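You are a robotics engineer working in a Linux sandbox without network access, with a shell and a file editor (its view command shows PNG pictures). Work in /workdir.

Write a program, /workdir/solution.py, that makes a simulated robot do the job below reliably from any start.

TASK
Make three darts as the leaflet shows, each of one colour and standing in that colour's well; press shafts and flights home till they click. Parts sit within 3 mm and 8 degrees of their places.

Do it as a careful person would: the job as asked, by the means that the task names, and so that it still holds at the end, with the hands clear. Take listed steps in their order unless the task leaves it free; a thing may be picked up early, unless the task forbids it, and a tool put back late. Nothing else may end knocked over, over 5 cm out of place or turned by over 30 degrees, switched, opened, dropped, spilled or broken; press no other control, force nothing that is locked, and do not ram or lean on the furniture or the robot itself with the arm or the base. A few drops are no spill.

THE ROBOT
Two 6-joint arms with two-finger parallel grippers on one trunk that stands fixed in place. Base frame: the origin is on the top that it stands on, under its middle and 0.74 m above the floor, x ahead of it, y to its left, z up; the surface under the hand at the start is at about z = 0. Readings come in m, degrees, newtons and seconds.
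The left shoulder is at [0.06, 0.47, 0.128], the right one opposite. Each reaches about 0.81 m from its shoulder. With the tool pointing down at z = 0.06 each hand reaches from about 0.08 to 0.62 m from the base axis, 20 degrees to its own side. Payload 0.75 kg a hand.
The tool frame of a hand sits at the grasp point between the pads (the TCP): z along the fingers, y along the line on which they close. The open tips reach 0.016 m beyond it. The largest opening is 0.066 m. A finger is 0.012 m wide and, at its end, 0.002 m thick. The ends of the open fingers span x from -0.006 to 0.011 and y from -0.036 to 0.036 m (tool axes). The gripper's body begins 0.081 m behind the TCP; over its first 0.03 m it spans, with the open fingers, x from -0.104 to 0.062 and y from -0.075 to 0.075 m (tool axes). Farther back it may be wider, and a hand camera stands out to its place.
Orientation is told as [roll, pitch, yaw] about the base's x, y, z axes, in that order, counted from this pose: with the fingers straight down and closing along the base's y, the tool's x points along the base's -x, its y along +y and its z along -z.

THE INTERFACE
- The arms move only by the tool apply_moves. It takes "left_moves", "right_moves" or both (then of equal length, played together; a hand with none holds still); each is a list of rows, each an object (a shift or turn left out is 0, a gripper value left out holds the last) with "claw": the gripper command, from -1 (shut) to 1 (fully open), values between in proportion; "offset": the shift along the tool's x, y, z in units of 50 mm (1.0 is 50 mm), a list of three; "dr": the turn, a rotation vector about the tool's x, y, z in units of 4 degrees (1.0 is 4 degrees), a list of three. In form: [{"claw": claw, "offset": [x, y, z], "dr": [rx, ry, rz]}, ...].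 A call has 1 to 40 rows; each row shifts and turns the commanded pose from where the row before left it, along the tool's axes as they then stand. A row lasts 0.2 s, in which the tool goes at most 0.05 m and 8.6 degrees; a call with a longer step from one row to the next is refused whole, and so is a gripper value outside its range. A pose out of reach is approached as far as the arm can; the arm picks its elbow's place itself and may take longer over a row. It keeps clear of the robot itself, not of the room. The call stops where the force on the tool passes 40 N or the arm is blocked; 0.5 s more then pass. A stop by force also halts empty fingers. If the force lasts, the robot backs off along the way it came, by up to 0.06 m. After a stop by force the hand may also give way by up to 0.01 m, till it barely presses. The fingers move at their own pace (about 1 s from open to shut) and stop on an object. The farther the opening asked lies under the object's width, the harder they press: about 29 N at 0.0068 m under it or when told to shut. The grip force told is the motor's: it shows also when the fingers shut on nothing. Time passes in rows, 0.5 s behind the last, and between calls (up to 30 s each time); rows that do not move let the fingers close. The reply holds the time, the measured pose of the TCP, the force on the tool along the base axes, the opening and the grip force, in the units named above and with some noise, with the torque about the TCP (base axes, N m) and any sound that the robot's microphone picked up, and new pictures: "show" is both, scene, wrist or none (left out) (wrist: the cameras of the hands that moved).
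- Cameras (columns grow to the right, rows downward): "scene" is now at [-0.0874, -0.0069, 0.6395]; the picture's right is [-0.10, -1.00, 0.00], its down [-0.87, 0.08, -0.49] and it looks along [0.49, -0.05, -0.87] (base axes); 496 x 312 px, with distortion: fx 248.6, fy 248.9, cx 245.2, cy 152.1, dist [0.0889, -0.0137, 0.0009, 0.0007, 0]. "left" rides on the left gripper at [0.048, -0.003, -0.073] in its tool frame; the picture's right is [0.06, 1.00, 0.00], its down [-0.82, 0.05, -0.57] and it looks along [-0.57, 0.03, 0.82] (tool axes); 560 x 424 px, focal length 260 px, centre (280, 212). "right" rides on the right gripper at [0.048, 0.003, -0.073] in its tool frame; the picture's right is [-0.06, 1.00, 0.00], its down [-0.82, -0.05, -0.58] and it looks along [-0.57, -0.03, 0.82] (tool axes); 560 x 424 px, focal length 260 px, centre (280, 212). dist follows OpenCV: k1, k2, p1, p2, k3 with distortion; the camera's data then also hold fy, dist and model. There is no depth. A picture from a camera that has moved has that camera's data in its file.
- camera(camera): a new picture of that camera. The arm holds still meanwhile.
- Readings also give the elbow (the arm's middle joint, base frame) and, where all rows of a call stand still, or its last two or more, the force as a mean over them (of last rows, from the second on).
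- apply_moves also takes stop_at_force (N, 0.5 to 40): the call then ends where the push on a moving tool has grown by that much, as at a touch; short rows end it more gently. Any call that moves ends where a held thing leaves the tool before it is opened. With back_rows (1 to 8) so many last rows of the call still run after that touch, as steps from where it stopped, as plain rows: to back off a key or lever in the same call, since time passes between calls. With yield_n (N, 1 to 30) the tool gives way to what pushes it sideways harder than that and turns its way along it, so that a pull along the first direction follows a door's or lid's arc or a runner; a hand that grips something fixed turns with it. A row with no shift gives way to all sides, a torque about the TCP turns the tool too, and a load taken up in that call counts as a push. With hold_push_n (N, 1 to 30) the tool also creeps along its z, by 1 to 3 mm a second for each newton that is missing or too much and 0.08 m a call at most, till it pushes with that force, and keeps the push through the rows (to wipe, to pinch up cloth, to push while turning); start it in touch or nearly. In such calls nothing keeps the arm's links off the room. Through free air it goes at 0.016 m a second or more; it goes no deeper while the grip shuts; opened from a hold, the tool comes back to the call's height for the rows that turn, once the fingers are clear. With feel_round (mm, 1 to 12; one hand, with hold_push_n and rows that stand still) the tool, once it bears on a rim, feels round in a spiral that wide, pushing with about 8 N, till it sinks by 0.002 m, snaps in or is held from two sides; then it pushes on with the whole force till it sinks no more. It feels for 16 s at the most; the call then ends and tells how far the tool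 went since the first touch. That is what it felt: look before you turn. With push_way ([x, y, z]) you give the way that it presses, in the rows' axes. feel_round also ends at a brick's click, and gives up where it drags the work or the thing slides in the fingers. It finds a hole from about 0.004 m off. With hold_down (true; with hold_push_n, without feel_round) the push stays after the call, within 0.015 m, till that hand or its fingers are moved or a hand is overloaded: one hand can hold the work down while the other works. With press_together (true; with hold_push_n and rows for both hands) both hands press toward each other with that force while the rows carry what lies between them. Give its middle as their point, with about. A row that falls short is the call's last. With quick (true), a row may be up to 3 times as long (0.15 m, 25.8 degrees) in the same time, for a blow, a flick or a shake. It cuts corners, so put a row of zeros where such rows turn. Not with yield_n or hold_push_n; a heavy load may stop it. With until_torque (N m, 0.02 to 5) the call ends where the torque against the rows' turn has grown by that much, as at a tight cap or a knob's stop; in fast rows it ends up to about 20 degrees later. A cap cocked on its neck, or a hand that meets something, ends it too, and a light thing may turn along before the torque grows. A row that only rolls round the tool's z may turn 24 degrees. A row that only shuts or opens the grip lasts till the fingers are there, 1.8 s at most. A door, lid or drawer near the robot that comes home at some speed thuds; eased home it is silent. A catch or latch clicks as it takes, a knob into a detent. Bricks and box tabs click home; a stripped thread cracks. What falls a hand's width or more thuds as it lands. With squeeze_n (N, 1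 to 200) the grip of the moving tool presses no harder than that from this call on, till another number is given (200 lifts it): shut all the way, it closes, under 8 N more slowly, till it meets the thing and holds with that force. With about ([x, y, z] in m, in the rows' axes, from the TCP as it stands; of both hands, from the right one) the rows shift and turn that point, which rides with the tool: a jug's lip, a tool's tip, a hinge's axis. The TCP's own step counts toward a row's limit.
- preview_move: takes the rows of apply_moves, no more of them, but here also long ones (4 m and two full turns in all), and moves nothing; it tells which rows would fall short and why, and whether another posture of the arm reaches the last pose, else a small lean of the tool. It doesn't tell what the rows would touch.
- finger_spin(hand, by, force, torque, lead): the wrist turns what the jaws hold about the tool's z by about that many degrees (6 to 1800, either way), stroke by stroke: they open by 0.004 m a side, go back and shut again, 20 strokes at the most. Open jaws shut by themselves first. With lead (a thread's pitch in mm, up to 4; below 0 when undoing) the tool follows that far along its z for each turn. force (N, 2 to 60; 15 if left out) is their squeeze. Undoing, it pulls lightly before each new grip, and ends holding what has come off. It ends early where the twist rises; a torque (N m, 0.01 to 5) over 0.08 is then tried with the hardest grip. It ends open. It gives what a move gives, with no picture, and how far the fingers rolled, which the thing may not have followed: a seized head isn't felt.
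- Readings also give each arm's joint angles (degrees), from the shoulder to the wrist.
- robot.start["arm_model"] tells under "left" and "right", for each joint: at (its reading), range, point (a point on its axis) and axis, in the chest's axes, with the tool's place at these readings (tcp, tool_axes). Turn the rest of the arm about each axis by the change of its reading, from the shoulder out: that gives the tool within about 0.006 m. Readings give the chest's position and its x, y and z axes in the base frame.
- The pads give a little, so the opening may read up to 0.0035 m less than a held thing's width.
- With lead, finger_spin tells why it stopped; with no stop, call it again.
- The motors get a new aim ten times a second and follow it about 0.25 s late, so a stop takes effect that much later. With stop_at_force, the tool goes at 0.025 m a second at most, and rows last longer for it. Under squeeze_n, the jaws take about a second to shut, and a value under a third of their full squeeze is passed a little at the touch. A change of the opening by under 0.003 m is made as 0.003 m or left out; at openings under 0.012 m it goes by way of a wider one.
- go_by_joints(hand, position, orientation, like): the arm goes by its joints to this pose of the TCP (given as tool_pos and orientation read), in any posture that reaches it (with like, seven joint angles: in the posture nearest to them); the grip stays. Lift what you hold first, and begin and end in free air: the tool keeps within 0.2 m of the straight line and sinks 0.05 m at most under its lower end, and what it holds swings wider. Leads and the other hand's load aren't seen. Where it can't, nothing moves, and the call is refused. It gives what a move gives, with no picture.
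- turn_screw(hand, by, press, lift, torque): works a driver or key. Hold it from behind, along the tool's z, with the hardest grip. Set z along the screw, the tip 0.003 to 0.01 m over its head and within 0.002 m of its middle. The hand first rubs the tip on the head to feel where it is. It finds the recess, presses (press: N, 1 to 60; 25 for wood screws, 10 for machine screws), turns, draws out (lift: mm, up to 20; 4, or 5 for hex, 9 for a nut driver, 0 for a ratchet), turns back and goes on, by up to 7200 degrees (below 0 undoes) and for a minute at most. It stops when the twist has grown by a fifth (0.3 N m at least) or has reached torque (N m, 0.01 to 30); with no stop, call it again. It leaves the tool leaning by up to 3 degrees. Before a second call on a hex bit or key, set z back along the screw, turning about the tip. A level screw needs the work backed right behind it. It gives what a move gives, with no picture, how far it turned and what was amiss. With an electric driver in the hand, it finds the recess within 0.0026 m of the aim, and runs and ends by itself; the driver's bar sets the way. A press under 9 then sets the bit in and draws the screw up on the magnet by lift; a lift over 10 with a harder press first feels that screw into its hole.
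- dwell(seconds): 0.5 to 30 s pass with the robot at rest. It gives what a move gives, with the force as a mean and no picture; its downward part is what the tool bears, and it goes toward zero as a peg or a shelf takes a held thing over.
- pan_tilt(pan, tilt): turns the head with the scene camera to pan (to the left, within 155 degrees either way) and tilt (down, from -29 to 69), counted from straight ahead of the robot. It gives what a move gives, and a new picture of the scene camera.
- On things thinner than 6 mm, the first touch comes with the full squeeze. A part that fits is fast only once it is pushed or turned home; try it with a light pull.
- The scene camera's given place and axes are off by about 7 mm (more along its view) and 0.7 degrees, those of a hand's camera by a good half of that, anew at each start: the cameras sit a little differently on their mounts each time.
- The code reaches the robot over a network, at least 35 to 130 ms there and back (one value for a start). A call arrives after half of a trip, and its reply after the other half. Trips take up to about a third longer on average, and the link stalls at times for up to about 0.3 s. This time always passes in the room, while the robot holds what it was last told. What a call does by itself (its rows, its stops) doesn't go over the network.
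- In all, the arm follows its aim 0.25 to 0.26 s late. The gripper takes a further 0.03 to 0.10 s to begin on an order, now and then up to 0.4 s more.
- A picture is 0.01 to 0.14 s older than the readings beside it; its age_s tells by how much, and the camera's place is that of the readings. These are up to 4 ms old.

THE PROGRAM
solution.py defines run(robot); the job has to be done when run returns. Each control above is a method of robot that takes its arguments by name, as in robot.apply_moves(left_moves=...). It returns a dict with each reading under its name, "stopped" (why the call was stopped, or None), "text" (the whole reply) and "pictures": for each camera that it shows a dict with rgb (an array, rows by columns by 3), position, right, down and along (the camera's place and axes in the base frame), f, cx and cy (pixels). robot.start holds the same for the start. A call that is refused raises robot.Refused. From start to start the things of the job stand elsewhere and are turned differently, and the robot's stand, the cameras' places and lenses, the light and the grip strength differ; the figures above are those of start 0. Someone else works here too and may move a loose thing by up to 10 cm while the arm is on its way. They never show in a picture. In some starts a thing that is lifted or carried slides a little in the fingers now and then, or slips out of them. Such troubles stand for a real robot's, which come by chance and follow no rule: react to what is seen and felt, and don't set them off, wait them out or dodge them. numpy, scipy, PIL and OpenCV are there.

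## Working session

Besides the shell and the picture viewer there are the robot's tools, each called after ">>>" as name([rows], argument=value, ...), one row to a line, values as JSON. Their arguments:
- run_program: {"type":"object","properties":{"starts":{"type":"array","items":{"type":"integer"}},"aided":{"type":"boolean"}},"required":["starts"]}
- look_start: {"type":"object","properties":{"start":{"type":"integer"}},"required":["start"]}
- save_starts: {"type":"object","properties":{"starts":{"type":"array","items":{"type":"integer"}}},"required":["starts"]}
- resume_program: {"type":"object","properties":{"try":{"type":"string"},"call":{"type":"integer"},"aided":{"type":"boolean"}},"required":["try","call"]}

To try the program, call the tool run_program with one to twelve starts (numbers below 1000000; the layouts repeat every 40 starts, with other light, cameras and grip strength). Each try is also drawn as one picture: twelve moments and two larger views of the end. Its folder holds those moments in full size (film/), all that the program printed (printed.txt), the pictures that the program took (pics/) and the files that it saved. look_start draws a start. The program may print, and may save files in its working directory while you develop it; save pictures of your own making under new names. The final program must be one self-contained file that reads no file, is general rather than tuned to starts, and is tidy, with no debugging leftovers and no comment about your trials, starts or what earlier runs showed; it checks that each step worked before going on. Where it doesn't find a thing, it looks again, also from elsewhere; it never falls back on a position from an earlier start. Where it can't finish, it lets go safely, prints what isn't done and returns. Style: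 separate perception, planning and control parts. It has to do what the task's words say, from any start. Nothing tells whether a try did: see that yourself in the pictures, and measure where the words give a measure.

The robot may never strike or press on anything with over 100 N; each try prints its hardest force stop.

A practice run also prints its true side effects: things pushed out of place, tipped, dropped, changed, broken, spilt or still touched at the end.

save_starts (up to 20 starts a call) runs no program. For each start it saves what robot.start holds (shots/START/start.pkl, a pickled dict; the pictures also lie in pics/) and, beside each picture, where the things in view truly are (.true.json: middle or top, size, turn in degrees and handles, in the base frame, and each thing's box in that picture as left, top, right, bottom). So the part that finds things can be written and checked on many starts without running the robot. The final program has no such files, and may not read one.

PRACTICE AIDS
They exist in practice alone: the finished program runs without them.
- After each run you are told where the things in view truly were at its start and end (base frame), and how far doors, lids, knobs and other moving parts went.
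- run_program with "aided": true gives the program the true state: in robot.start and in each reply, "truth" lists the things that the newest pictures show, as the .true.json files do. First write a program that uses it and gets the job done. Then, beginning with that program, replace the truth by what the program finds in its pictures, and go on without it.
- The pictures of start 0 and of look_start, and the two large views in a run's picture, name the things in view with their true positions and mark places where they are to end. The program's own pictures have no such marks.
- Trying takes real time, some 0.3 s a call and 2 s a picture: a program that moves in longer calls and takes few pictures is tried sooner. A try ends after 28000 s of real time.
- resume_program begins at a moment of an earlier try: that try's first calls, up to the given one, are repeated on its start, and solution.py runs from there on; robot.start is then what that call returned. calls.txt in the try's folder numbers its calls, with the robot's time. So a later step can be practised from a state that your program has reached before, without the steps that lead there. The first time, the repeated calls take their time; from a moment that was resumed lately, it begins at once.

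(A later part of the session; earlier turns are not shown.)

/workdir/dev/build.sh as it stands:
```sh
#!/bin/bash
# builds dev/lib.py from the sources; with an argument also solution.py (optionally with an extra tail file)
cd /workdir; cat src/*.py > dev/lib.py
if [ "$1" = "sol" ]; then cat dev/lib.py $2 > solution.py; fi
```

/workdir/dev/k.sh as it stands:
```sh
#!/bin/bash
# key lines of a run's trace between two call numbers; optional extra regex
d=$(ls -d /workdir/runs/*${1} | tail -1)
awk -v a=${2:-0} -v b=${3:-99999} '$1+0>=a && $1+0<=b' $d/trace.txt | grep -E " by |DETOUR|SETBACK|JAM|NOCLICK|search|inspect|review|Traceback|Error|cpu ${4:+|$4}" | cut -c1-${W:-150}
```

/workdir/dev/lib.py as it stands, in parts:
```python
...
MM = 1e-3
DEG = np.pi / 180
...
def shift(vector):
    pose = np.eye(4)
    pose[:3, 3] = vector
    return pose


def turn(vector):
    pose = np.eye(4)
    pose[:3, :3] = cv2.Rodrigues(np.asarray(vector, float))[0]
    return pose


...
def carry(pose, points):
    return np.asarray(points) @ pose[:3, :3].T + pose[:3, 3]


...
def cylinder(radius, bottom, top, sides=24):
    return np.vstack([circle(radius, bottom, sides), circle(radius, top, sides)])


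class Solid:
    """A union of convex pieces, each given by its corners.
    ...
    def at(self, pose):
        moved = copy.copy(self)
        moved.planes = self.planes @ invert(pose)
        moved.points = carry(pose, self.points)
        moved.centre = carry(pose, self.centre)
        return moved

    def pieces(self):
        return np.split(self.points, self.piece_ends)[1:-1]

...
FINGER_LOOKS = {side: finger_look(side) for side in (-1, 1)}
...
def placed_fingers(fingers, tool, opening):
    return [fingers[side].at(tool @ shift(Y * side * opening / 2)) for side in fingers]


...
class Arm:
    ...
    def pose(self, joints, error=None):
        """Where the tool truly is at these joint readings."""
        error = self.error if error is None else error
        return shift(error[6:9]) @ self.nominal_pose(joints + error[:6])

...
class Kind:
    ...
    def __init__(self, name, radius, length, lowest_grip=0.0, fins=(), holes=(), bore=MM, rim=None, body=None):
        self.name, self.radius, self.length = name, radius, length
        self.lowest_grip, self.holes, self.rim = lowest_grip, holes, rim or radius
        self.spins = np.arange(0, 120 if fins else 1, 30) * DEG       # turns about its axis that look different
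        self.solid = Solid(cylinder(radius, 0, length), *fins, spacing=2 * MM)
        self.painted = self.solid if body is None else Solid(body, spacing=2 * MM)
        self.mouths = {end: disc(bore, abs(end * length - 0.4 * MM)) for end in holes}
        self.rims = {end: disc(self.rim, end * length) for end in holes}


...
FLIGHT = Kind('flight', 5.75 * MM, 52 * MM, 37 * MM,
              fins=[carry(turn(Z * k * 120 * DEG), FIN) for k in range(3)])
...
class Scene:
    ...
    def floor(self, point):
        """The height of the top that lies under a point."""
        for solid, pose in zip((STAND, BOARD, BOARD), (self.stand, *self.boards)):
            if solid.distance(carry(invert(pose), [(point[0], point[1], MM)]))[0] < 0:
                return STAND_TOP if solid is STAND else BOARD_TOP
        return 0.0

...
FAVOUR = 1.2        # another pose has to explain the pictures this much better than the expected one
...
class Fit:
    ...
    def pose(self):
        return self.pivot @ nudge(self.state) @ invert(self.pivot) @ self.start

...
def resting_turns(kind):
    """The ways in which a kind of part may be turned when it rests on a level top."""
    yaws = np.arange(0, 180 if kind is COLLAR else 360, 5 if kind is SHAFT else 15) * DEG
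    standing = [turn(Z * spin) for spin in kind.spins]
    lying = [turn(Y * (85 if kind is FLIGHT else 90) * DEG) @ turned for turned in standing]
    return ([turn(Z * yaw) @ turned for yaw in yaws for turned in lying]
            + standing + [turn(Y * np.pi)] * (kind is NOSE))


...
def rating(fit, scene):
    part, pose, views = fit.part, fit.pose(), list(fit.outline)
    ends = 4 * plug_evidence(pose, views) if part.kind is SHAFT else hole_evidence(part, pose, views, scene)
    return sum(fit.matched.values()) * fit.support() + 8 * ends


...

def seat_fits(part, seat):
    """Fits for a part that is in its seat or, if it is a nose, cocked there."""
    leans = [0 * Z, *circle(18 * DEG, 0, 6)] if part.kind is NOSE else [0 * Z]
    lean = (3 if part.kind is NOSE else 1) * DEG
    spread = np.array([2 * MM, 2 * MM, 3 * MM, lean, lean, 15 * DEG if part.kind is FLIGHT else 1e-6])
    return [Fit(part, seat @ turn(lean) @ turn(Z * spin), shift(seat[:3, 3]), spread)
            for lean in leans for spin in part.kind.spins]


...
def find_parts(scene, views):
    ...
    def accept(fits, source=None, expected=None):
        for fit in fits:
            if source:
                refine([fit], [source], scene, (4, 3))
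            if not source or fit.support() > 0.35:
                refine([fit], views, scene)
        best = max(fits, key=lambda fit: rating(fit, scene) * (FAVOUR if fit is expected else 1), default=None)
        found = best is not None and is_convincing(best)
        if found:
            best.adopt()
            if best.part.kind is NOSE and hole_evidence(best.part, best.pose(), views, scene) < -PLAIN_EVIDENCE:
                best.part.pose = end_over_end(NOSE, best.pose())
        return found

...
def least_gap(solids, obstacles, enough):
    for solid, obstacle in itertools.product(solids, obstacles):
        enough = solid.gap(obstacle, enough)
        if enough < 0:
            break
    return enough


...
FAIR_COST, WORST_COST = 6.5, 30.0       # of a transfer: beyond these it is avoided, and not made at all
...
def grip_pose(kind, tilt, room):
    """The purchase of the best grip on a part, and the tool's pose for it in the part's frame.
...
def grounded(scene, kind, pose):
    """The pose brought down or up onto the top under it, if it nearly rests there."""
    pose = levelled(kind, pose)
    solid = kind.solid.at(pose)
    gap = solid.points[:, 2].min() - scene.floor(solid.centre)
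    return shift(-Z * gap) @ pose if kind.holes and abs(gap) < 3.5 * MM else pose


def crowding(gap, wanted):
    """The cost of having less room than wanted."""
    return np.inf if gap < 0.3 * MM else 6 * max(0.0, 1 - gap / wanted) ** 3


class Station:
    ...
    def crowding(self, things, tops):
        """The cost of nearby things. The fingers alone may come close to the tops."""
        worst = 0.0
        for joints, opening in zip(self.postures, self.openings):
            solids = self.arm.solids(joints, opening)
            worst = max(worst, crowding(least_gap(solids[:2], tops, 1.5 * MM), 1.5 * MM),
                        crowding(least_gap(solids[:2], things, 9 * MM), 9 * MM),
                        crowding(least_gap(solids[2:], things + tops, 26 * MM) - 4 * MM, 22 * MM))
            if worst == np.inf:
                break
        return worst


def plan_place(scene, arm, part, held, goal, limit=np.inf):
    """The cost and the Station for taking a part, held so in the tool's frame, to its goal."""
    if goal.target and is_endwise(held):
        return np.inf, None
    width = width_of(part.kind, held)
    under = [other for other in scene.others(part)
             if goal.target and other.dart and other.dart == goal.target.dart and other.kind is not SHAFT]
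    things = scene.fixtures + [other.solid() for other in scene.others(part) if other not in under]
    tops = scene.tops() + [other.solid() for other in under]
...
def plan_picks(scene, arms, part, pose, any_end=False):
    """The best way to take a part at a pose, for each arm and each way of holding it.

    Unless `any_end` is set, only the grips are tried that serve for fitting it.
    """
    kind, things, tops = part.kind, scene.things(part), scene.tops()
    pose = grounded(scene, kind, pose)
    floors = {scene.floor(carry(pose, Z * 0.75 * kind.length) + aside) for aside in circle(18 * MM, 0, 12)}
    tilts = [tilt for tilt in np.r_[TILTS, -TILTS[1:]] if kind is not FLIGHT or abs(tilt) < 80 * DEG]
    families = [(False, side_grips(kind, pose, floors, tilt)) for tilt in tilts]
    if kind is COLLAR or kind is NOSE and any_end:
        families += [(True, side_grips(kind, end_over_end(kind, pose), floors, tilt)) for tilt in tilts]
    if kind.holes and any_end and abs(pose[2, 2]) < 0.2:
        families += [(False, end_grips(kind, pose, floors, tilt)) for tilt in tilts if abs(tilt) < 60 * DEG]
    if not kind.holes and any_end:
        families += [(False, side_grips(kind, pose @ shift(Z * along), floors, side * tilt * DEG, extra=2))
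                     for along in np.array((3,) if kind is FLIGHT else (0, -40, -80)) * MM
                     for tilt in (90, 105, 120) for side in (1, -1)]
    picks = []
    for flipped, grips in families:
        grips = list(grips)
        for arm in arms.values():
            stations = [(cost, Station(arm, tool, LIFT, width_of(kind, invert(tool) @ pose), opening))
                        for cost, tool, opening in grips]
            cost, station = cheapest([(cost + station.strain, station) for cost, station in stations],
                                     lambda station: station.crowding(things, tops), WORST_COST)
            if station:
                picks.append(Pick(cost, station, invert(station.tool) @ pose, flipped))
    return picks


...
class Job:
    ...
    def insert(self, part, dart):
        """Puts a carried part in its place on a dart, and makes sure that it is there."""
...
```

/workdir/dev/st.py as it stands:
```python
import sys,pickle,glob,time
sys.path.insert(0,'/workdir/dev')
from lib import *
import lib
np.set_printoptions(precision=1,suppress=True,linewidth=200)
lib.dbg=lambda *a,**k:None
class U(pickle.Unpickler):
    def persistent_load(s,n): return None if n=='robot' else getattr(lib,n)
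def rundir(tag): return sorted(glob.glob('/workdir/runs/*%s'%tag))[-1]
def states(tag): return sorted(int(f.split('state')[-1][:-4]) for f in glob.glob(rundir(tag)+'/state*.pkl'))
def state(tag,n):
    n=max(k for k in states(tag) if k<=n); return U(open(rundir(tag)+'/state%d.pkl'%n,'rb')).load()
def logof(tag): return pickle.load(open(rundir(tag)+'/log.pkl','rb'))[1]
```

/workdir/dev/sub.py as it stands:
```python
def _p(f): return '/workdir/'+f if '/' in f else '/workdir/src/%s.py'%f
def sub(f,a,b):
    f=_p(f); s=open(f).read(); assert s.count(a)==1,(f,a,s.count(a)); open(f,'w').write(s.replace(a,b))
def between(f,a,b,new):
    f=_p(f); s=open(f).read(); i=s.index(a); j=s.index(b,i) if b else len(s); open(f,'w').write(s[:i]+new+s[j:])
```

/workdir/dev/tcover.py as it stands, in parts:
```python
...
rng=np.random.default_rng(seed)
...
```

```bash
cd /workdir && W=170 dev/k.sh 033_start20 0 260 "reach"; for t in 12 14 1 4 6 20; do grep -h "placed brass" runs/033_start$t/trace.txt | cut -c1-70; done; cat src/10_geometry.py | sed -n 60,157p
```

```text
  56  64.4 green nose by left cost 0.0 tilt 24.00
  60  82.2   reach True moved 0.4 turned 0.0 [ 3.9  1.1 47.1]
  63  86.2   reach True moved 0.2 turned 0.0 [-0.7  0.1 -0.6] | err [ 4.5  3.8 -0.6] t0
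  99 143.5 blue nose by right cost 0.0 tilt 0.00
 105 153.7   reach True moved 0.9 turned 0.0 [-2.   1.9 45.3]
 108 157.6   reach True moved 0.1 turned 0.0 [-0.4 -0.2  0. ] | err [ 4.3  3.1 -0.9] t0
 129 184.7 red nose by left cost 0.0 tilt 0.00
 135 192.2   reach False moved 0.8 turned 0.0 [ 2.4  0.2 47.9]
 135 192.2 SETBACK red nose the red nose is not where it was 
 140 198.8   search red nose [184.1  -1.1  25. ] 1 [161.8 -51.2  13.6] None
 140 198.8 red nose by left cost 0.0 tilt 12.00
 146 205.8   reach True moved 1.0 turned 0.0 [ 2.9 -0.8 47.3]
 150 211.5   reach True moved 0.4 turned 0.0 [-0.1  0.1 -0.7] | err [5.  2.9 0.8] t0
 168 234.7 green shaft by left cost 0.8 tilt 24.00
 172 241.6   reach True moved 0.3 turned 0.1 [-0.8  0.1 47.7]
 175 245.4   reach True moved 0.2 turned 0.1 [-0.4 -0.3 -0.8] | err [ 4.5  4.6 -1.3] t0
 207 294.1 blue shaft by left cost 0.4 tilt 12.00
 211 298.8   reach True moved 0.6 turned 0.3 [ 0.2  2.1 49.8]
 214 302.9   reach True moved 0.1 turned 0.0 [-0.4  0.5  0.1] | err [ 4.7  4.1 -2.2] t0
 240 336.6 red shaft by left cost 0.2 tilt 0.00
 244 341.4   reach True moved 0.5 turned 0.0 [-4.   0.4 51.3]
 247 345.4   reach True moved 0.2 turned 0.0 [-0.5  0.  -0.6] | err [ 4.4  4.4 -2. ] t0
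cpu 71 s, clock 733
 323 469.3   placed brass collar green 2 [8.1 6.8]  | err [ 1.9 -3.8 -
 355 520.5   placed brass collar blue 2 [7.7 7.9]  | err [ 1.9 -3.7 -1
 394 581.8   placed brass collar red 2 [7.6 6.1]  | err [ 3.7 -3.7 -0.
 307 432.6   placed brass collar green 2 [8.1 6.8]  | err [-6.3  1.  -
 360 509.6   placed brass collar blue 1 [8.7]  | err [-8.3  1.1 -2.6] 
 395 562.4   placed brass collar red 2 [6.5 8.6]  | err [-7.   1.9 -2.
 294 421.5   placed brass collar green 2 [7.7 7.3]  | err [ 3.7  2.7 -
 328 473.6   placed brass collar blue 2 [8.6 7.7]  | err [ 3.   2.6 -1
 362 525.7   placed brass collar red 2 [7.  7.2]  | err [ 3.3  2.8 -1.
 278 423.1   placed brass collar green 2 [8.1 5.8]  | err [ 0.4 -2.6 -
 314 481.6   placed brass collar blue 2 [8.8 6.6]  | err [ 0.4 -3.1 -2
 349 537.6   placed brass collar red 2 [6.3 6.4]  | err [ 1.7 -2.8 -2.
 337 465.1   placed brass collar green 2 [8.7 8. ]  | err [-0.6  1.5 -
 370 512.7   placed brass collar blue 2 [7.3 6.3]  | err [-2.5  2.1 -3
 441 608.0   placed brass collar red 2 [8.1 7.8]  | err [-3.3  1.8 -1.
 306 433.0   placed brass collar green 2 [7.9 6. ]  | err [ 4.7  4.3 -
 339 486.9   placed brass collar blue 2 [7.8 7.8]  | err [ 4.7  3.2 -1
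 386 550.9   placed brass collar red 2 [8.  5.8]  | err [ 2.3  6.2 -0.
    return shift([x, y, 0]) @ turn(Z * yaw)


def yaw_of(vector):
    return np.arctan2(vector[1], vector[0])


def box(xs, ys, zs):
    """Corners of a box whose bounds are given in millimetres."""
    return np.array(list(itertools.product(xs, ys, zs))) * MM


def circle(radius, height, sides=24):
    angles = np.arange(sides) * 2 * np.pi / sides
    return np.c_[radius * np.cos(angles), radius * np.sin(angles), np.full(sides, height)]


def cylinder(radius, bottom, top, sides=24):
    return np.vstack([circle(radius, bottom, sides), circle(radius, top, sides)])


class Solid:
    """A union of convex pieces, each given by its corners.

    It is kept as bounding planes and as points along the edges. Each point
    knows the two planes that meet there and the length of edge it stands for.
    """

    def __init__(self, *pieces, spacing=4 * MM):
        planes, points, faces, lengths, self.starts = [], [], [], [], []
        for corners in pieces:
            hull = ConvexHull(corners)
            own, face = np.unique(hull.equations.round(6) + 0.0, axis=0, return_inverse=True)
            face = face.ravel() + len(planes)
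            self.starts.append(len(planes))
            planes.extend(own)
            for i, k in zip(*np.nonzero(face[:, None] < face[hull.neighbors])):
                a, b = corners[np.delete(hull.simplices[i], k)]
                length = np.linalg.norm(b - a)
                count = int(length / spacing) + 1
                points.extend(a + np.outer(np.arange(count) + 0.5, b - a) / count)
                faces += [(face[i], face[hull.neighbors[i, k]])] * count
                lengths += [length / count] * count
        self.planes, self.faces, self.lengths = map(np.array, (planes, faces, lengths))
        self.points = np.vstack([points, *pieces])
        self.piece_ends = len(points) + np.cumsum([0] + [len(corners) for corners in pieces])
        self.centre = (self.points.min(0) + self.points.max(0)) / 2
        self.radius = np.linalg.norm(self.points - self.centre, axis=1).max()

    def at(self, pose):
        moved = copy.copy(self)
        moved.planes = self.planes @ invert(pose)
        moved.points = carry(pose, self.points)
        moved.centre = carry(pose, self.centre)
        return moved

    def pieces(self):
        return np.split(self.points, self.piece_ends)[1:-1]

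    def distance(self, points):
        """A lower bound of each point's distance, negative inside."""
        heights = self.planes[:, :3] @ points.T + self.planes[:, 3:]
        return np.maximum.reduceat(heights, self.starts).min(0)

    def gap(self, other, enough):
        """The room between two solids, reckoned up to `enough`."""
        if np.linalg.norm(self.centre - other.centre) > self.radius + other.radius + enough:
            return enough
        for a, b in ((self, other), (other, self)):
            near = ((a.points - b.centre) ** 2).sum(1) < (b.radius + enough) ** 2
            if near.any():
                enough = min(enough, b.distance(a.points[near]).min())
        return enough

    def blocks(self, eye, points, margin=0.0, upto=1.0):
        """Which lines of sight meet the solid, followed `upto` times as far as their points."""
        rays = points - eye
        towards = self.centre - eye
        hit = towards @ towards - (unit(rays) @ towards) ** 2 < (self.radius + margin) ** 2
        if hit.any():
            slopes = self.planes[:, :3] @ rays[hit].T + 1e-12
            crossings = (margin - self.planes @ np.r_[eye, 1])[:, None] / slopes
            enter = np.maximum.reduceat(np.where(slopes < 0, crossings, 0), self.starts)
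            leave = np.minimum.reduceat(np.where(slopes > 0, crossings, upto), self.starts)
            hit[hit] = (np.maximum(enter, 0) < np.minimum(leave, upto)).any(0)
        return hit

    def contour(self, eye):
        """Points where lines of sight graze the pieces, with outward normals and edge vectors."""
        facing = self.planes @ np.r_[eye, 1] > 0
        kept = np.nonzero(facing[self.faces[:, 0]] != facing[self.faces[:, 1]])[0]
        first, second = self.planes[self.faces[kept].T, :3]
        along = unit(np.cross(first, second))
        outward = unit(np.cross(along, self.points[kept] - eye))
        outward *= np.sign((outward * (first + second)).sum(1, keepdims=True))
        return self.points[kept], outward, along * self.lengths[kept, None]
```

```bash
cd /workdir && cat > tmp/e.py <<'E'
from sub import *
sub('30_things',"""        self.solid = Solid(cylinder(radius, 0, length), *fins, spacing=2 * MM)
""","""        self.fins = [Solid(fin, spacing=2 * MM) for fin in fins]
        self.solid = Solid(cylinder(radius, 0, length), *fins, spacing=2 * MM)
""")
sub('50_parts',"""for turned in standing]
    return ([""","""for turned in standing[::2]]
    return ([""")
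sub('50_parts','''    """The ways in which a kind of part may be turned when it rests on a level top."""''',
'''    """The ways in which a kind of part may be turned when it rests on a level top: a flight, on one fin or two."""''')
sub('50_parts','''def seat_fits(part, seat):''','''def is_sunk(fit, scene):
    """Whether a fitted pose reaches into the top that it should rest on."""
    solid = fit.part.kind.solid.at(fit.pose())
    return solid.points[:, 2].min() < min(map(scene.floor, solid.pieces()[0][::12])) - 4 * MM


def seat_fits(part, seat):''')
sub('50_parts','''        best = max(fits, key=lambda fit: rating(fit, scene) * (FAVOUR if fit is expected else 1), default=None)
''','''        best = max((fit for fit in fits if not (source and is_sunk(fit, scene))),
                   key=lambda fit: rating(fit, scene) * (FAVOUR if fit is expected else 1), default=None)
''')
sub('65_grips','''        return worst


def plan_place''','''        return worst

    def fouling(self, fins):
        """The cost of fingers that come near the fins of what they take, as they arrive or as they shut."""
        stages = ((self.tool @ shift(-Z * 10 * MM), self.openings[0]), (self.tool, self.openings[0]),
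                  (self.tool, self.openings[-1]))
        fingers = [finger for stage in stages for finger in placed_fingers(FINGER_LOOKS, *stage)]
        return crowding(least_gap(fingers, fins, 4 * MM), 4 * MM)


def plan_place''')
sub('65_grips','''    pose = grounded(scene, kind, pose)
    floors''','''    pose = grounded(scene, kind, pose)
    fins = [fin.at(pose) for fin in kind.fins]
    floors''')
sub('65_grips','''                                     lambda station: station.crowding(things, tops), WORST_COST)
            if station:''','''                                     lambda station: station.crowding(things, tops) + station.fouling(fins),
                                     WORST_COST)
            if station:''')
E
dev/py tmp/e.py && dev/build.sh && cat > tmp/f.py <<'E'
import sys; sys.path.insert(0,'/workdir/dev')
from st import *
kind=FLIGHT
for along,tilts in ((0,(0,24,44,54,64,76)),(3,(90,105,120))):
  for tilt in tilts:
    for sgn in (1,-1):
        out=[]
        for spin in range(0,120,15):
            touched,grip=grip_pose(kind,sgn*tilt*DEG,0.02)
            tool=shift(Z*along*MM)@grip
            fins=[f.at(turn(Z*spin*DEG)) for f in kind.fins]
            fingers=[f for st in ((tool@shift(-Z*0.01),0.0255),(tool,0.0255),(tool,0.0115)) for f in placed_fingers(FINGER_LOOKS,*st)]
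            out.append(least_gap(fingers,fins,0.02)/MM)
        print(sgn*tilt,round(touched/MM,1),np.array(out))
E
dev/py tmp/f.py; cat dev/tcover.py
```

```text
0 14.8 [4.  4.1 4.2 4.1 4.1 4.1 4.2 4.1]
0 14.8 [4.  4.1 4.2 4.1 4.1 4.1 4.2 4.1]
24 14.0 [5.4 4.6 4.2 5.1 5.8 5.1 4.2 4.6]
-24 14.0 [5.9 5.2 4.2 5.2 5.6 5.2 4.2 5.2]
44 13.8 [6.5 5.5 4.5 4.9 5.6 4.9 4.5 5.5]
-44 13.8 [5.8 5.  5.1 5.7 6.6 5.7 5.1 5. ]
54 14.0 [6.6 5.7 4.9 4.2 5.4 4.2 4.9 5.7]
-54 14.0 [5.9 4.8 5.2 5.9 6.6 5.9 5.2 4.8]
64 14.2 [6.4 5.8 5.  4.5 5.5 4.5 5.  5.8]
-64 14.2 [6.  5.2 5.1 5.5 5.2 5.3 5.1 5.2]
76 14.3 [4.9 4.8 5.  4.8 4.7 4.8 5.  5.1]
-76 14.3 [5.2 2.  2.3 2.6 2.8 2.3 2.3 2. ]
90 14.6 [4.1 2.5 2.5 2.  5.1 2.  2.5 2.5]
-90 14.6 [ 5.2  0.3 -1.1 -0.1  1.2 -0.1 -1.1  0.3]
105 15.4 [-1.5 -0.9 -4.1  0.3  5.   0.3 -4.1 -0.9]
-105 15.4 [ 3.7  0.3 -4.3 -1.1 -1.2 -1.1 -4.3  0.3]
120 17.5 [-3.1 -1.4 -1.4  0.3  2.2  0.3 -1.4 -1.1]
-120 17.5 [ 0.5 -0.  -3.2 -1.5 -3.1 -1.1 -3.2 -0. ]
from st import *
import time
kinds=sys.argv[1].split(','); N=int(sys.argv[2]); seed=int(sys.argv[3]) if len(sys.argv)>3 else 0
rng=np.random.default_rng(seed)
tags=['031_start13','031_start9','031_start10','031_start3']
J={}
for tag in tags:
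    for n in states(tag):
        s=state(tag,n)
        if len(s)>1: continue
        job=s[0]; w=[job.scene.wanted(d) for d in COLOURS]
        for kind in STEPS:
            if w[1] is kind and w[0] is kind and w[2] is not kind and not any(p.hand for p in job.scene.parts): J.setdefault((tag,kind.name),job)
def attempt(job,part,kind):
    scene=job.scene; goal=goal_for(scene,'blue'); log=[]
    for left in (2,1,0):
        cost,pick=plan_transfer(scene,part,plan_picks(scene,job.arms,part,part.pose),goal)
        detour=left and cost>FAIR_COST and plan_detour(scene,job.arms,part,goal,min(cost-1.5,WORST_COST))
        if detour: log.append('D%.0f'%detour[0].cost); part.pose=detour[1].poses[0]
        elif pick: return cost,log
        else: return np.inf,log
for name in kinds:
    kind=getattr(lib,name.upper()); res=[]; t0=time.time()
    while len(res)<N:
        job=J[tags[rng.integers(len(tags))],name]; scene=job.scene
        for a in job.arms.values(): a.barred=[]
        part=[p for p in scene.parts if p.kind is kind and not p.dart and p.colour in ('blue','brass')][0]
        xy=np.array([rng.uniform(0.13,0.52),rng.uniform(-0.53,0.5),0]); xy[2]=scene.floor(xy)
        turns=resting_turns(kind); standing=kind.holes and rng.random()<0.3
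        if kind is FLIGHT: t=turn(Z*rng.uniform(0,6.3))@turn(Y*85*DEG)@turn(Z*60*DEG)
        else: t=turns[-1-rng.integers(2 if kind is NOSE else 1)] if standing else turn(Z*rng.uniform(0,6.3))@turn(Y*90*DEG)
        pose=shift(-Z*0.5*MM)@resting_goal(kind,[t],xy).poses[0]; sol=kind.solid.at(pose)
        if xy[2]>0.02 or least_gap([sol],scene.things(part),0.012)<0.01 or len({scene.floor(p) for p in sol.points})>1: continue
        keep=part.pose; part.pose=pose; t1=time.time()
        cost,log=attempt(job,part,kind); part.pose=keep
        res.append(cost)
        if cost>12 or (log and float(log[0][1:])>12): print(name,'at',xy/MM,'axis',pose[:3,2],'cost %.0f'%cost,log,'%.0fs'%(time.time()-t1),'near: stand %.0f things %.0f'%(least_gap([sol],scene.tops()[:1],.2)/MM,least_gap([sol],scene.things(part),.2)/MM),flush=True)
    res=np.array(res); print(name,'fail',np.isinf(res).sum(),'of',N,'%.0fs'%(time.time()-t0),flush=True)
```

```bash
cd /workdir && cat dev/tplan.py; ls dev shots | head -80
```

```text
from tparts import *
import lib
def main():
  for d in sys.argv[1:]:
    log,arms,views,sc=loadcal(d)
    for p,pose in zip(sc.parts,pickle.load(open(d+'/parts.pkl','rb'))): p.pose=pose
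    print(d[-8:],end=' '); t=time.time()
    for kind in (NOSE,SHAFT,COLLAR,FLIGHT):
        for c in COLOURS[::-1]:
            p=[p for p in sc.parts if p.kind is kind and p.colour in (c,'brass') and not p.dart][0]
            g=goal_for(sc,c); cost,pk=plan_transfer(sc,p,plan_picks(sc,arms,p,p.pose),g)
            tag=c[0]+kind.name[0].upper()+('' if p.stands() else '_')
            if cost>FAIR_COST:
                de=plan_detour(sc,arms,p,g,min(cost-1.5,30)); tag+='[%.0f>D%s]'%(cost,de and '%.1f%s'%(de[0].cost,'E'*int(is_endwise(de[0].held))))
                if de: p.pose=de[1].poses[0]; cost,pk=plan_transfer(sc,p,plan_picks(sc,arms,p,p.pose),g)
            if pk:
                h=as_held(kind,pk); print('%s %s%.0f c%.1f|'%(tag,pk.station.arm.hand[0],np.arctan2(-h[0,2],-h[2,2])/DEG,cost),end=' ')
            else: print(tag,'NONE|',end=' ')
            p.pose=g.poses[0]; p.dart=c
    print('%.0fs'%(time.time()-t))
if __name__=='__main__': main()
dev:
al.py
base0.py
build.sh
cal0.py
cal1.py
cal2.py
cmp.sh
design.py
dline.py
fitfin.py
fitfing.py
harvest.py
harvest2.py
hole_data.py
k.sh
lib.py
mkfail.py
mkline.py
ov.py
py
recal.py
rect.py
replay.py
rerun.py
snap.py
st.py
stats.py
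sub.py
tail.py
talign.py
tcal.py
tcover.py
th3.py
th4.py
th5.py
th6.py
th7.py
theld.py
theld2.py
tile.py
tline.py
tparts.py
tplan.py
tr.sh
truth.py
tsize.py
vfing.py
vline.py
vline2.py
zoom.py

shots:
0
1
10
11
12
13
14
15
16
17
18
19
2
20
21
22
23
24
25
26
27
28
29
3
30
31
32
```

```bash
cd /workdir && cat > tmp/e.py <<'E'
from sub import *
sub('dev/tcover.py',"t=turn(Z*rng.uniform(0,6.3))@turn(Y*85*DEG)@turn(Z*60*DEG)","t=turn(Z*rng.uniform(0,6.3))@turn(Y*85*DEG)@turn(Z*rng.choice([0,60])*DEG)")
sub('dev/tcover.py',"xy[2]=scene.floor(xy)\n","xy=carry(scene.boards[1],rng.uniform(-1,1,3)*(0.125,0.085,0)) if len(sys.argv)>4 else xy; xy[2]=scene.floor(xy)\n")
E
dev/py tmp/e.py; cd dev; (timeout 560 ./py tcover.py flight 70 1 board > ../tmp/c1.txt &  timeout 560 ./py tcover.py flight 70 2 > ../tmp/c2.txt; wait); cat ../tmp/c1.txt ../tmp/c2.txt
```

```text
flight fail 0 of 70 58s
flight at [354.  105.8   0. ] axis [-1.  -0.   0.1] cost inf [] 2s near: stand 0 things 30
flight fail 1 of 70 56s
```

```bash
cd /workdir && cp -r src tmp/src_v6 && dev/build.sh sol dev/tail.py && python3 -c "import ast;ast.parse(open('solution.py').read())"
```

```text
(no output)
```

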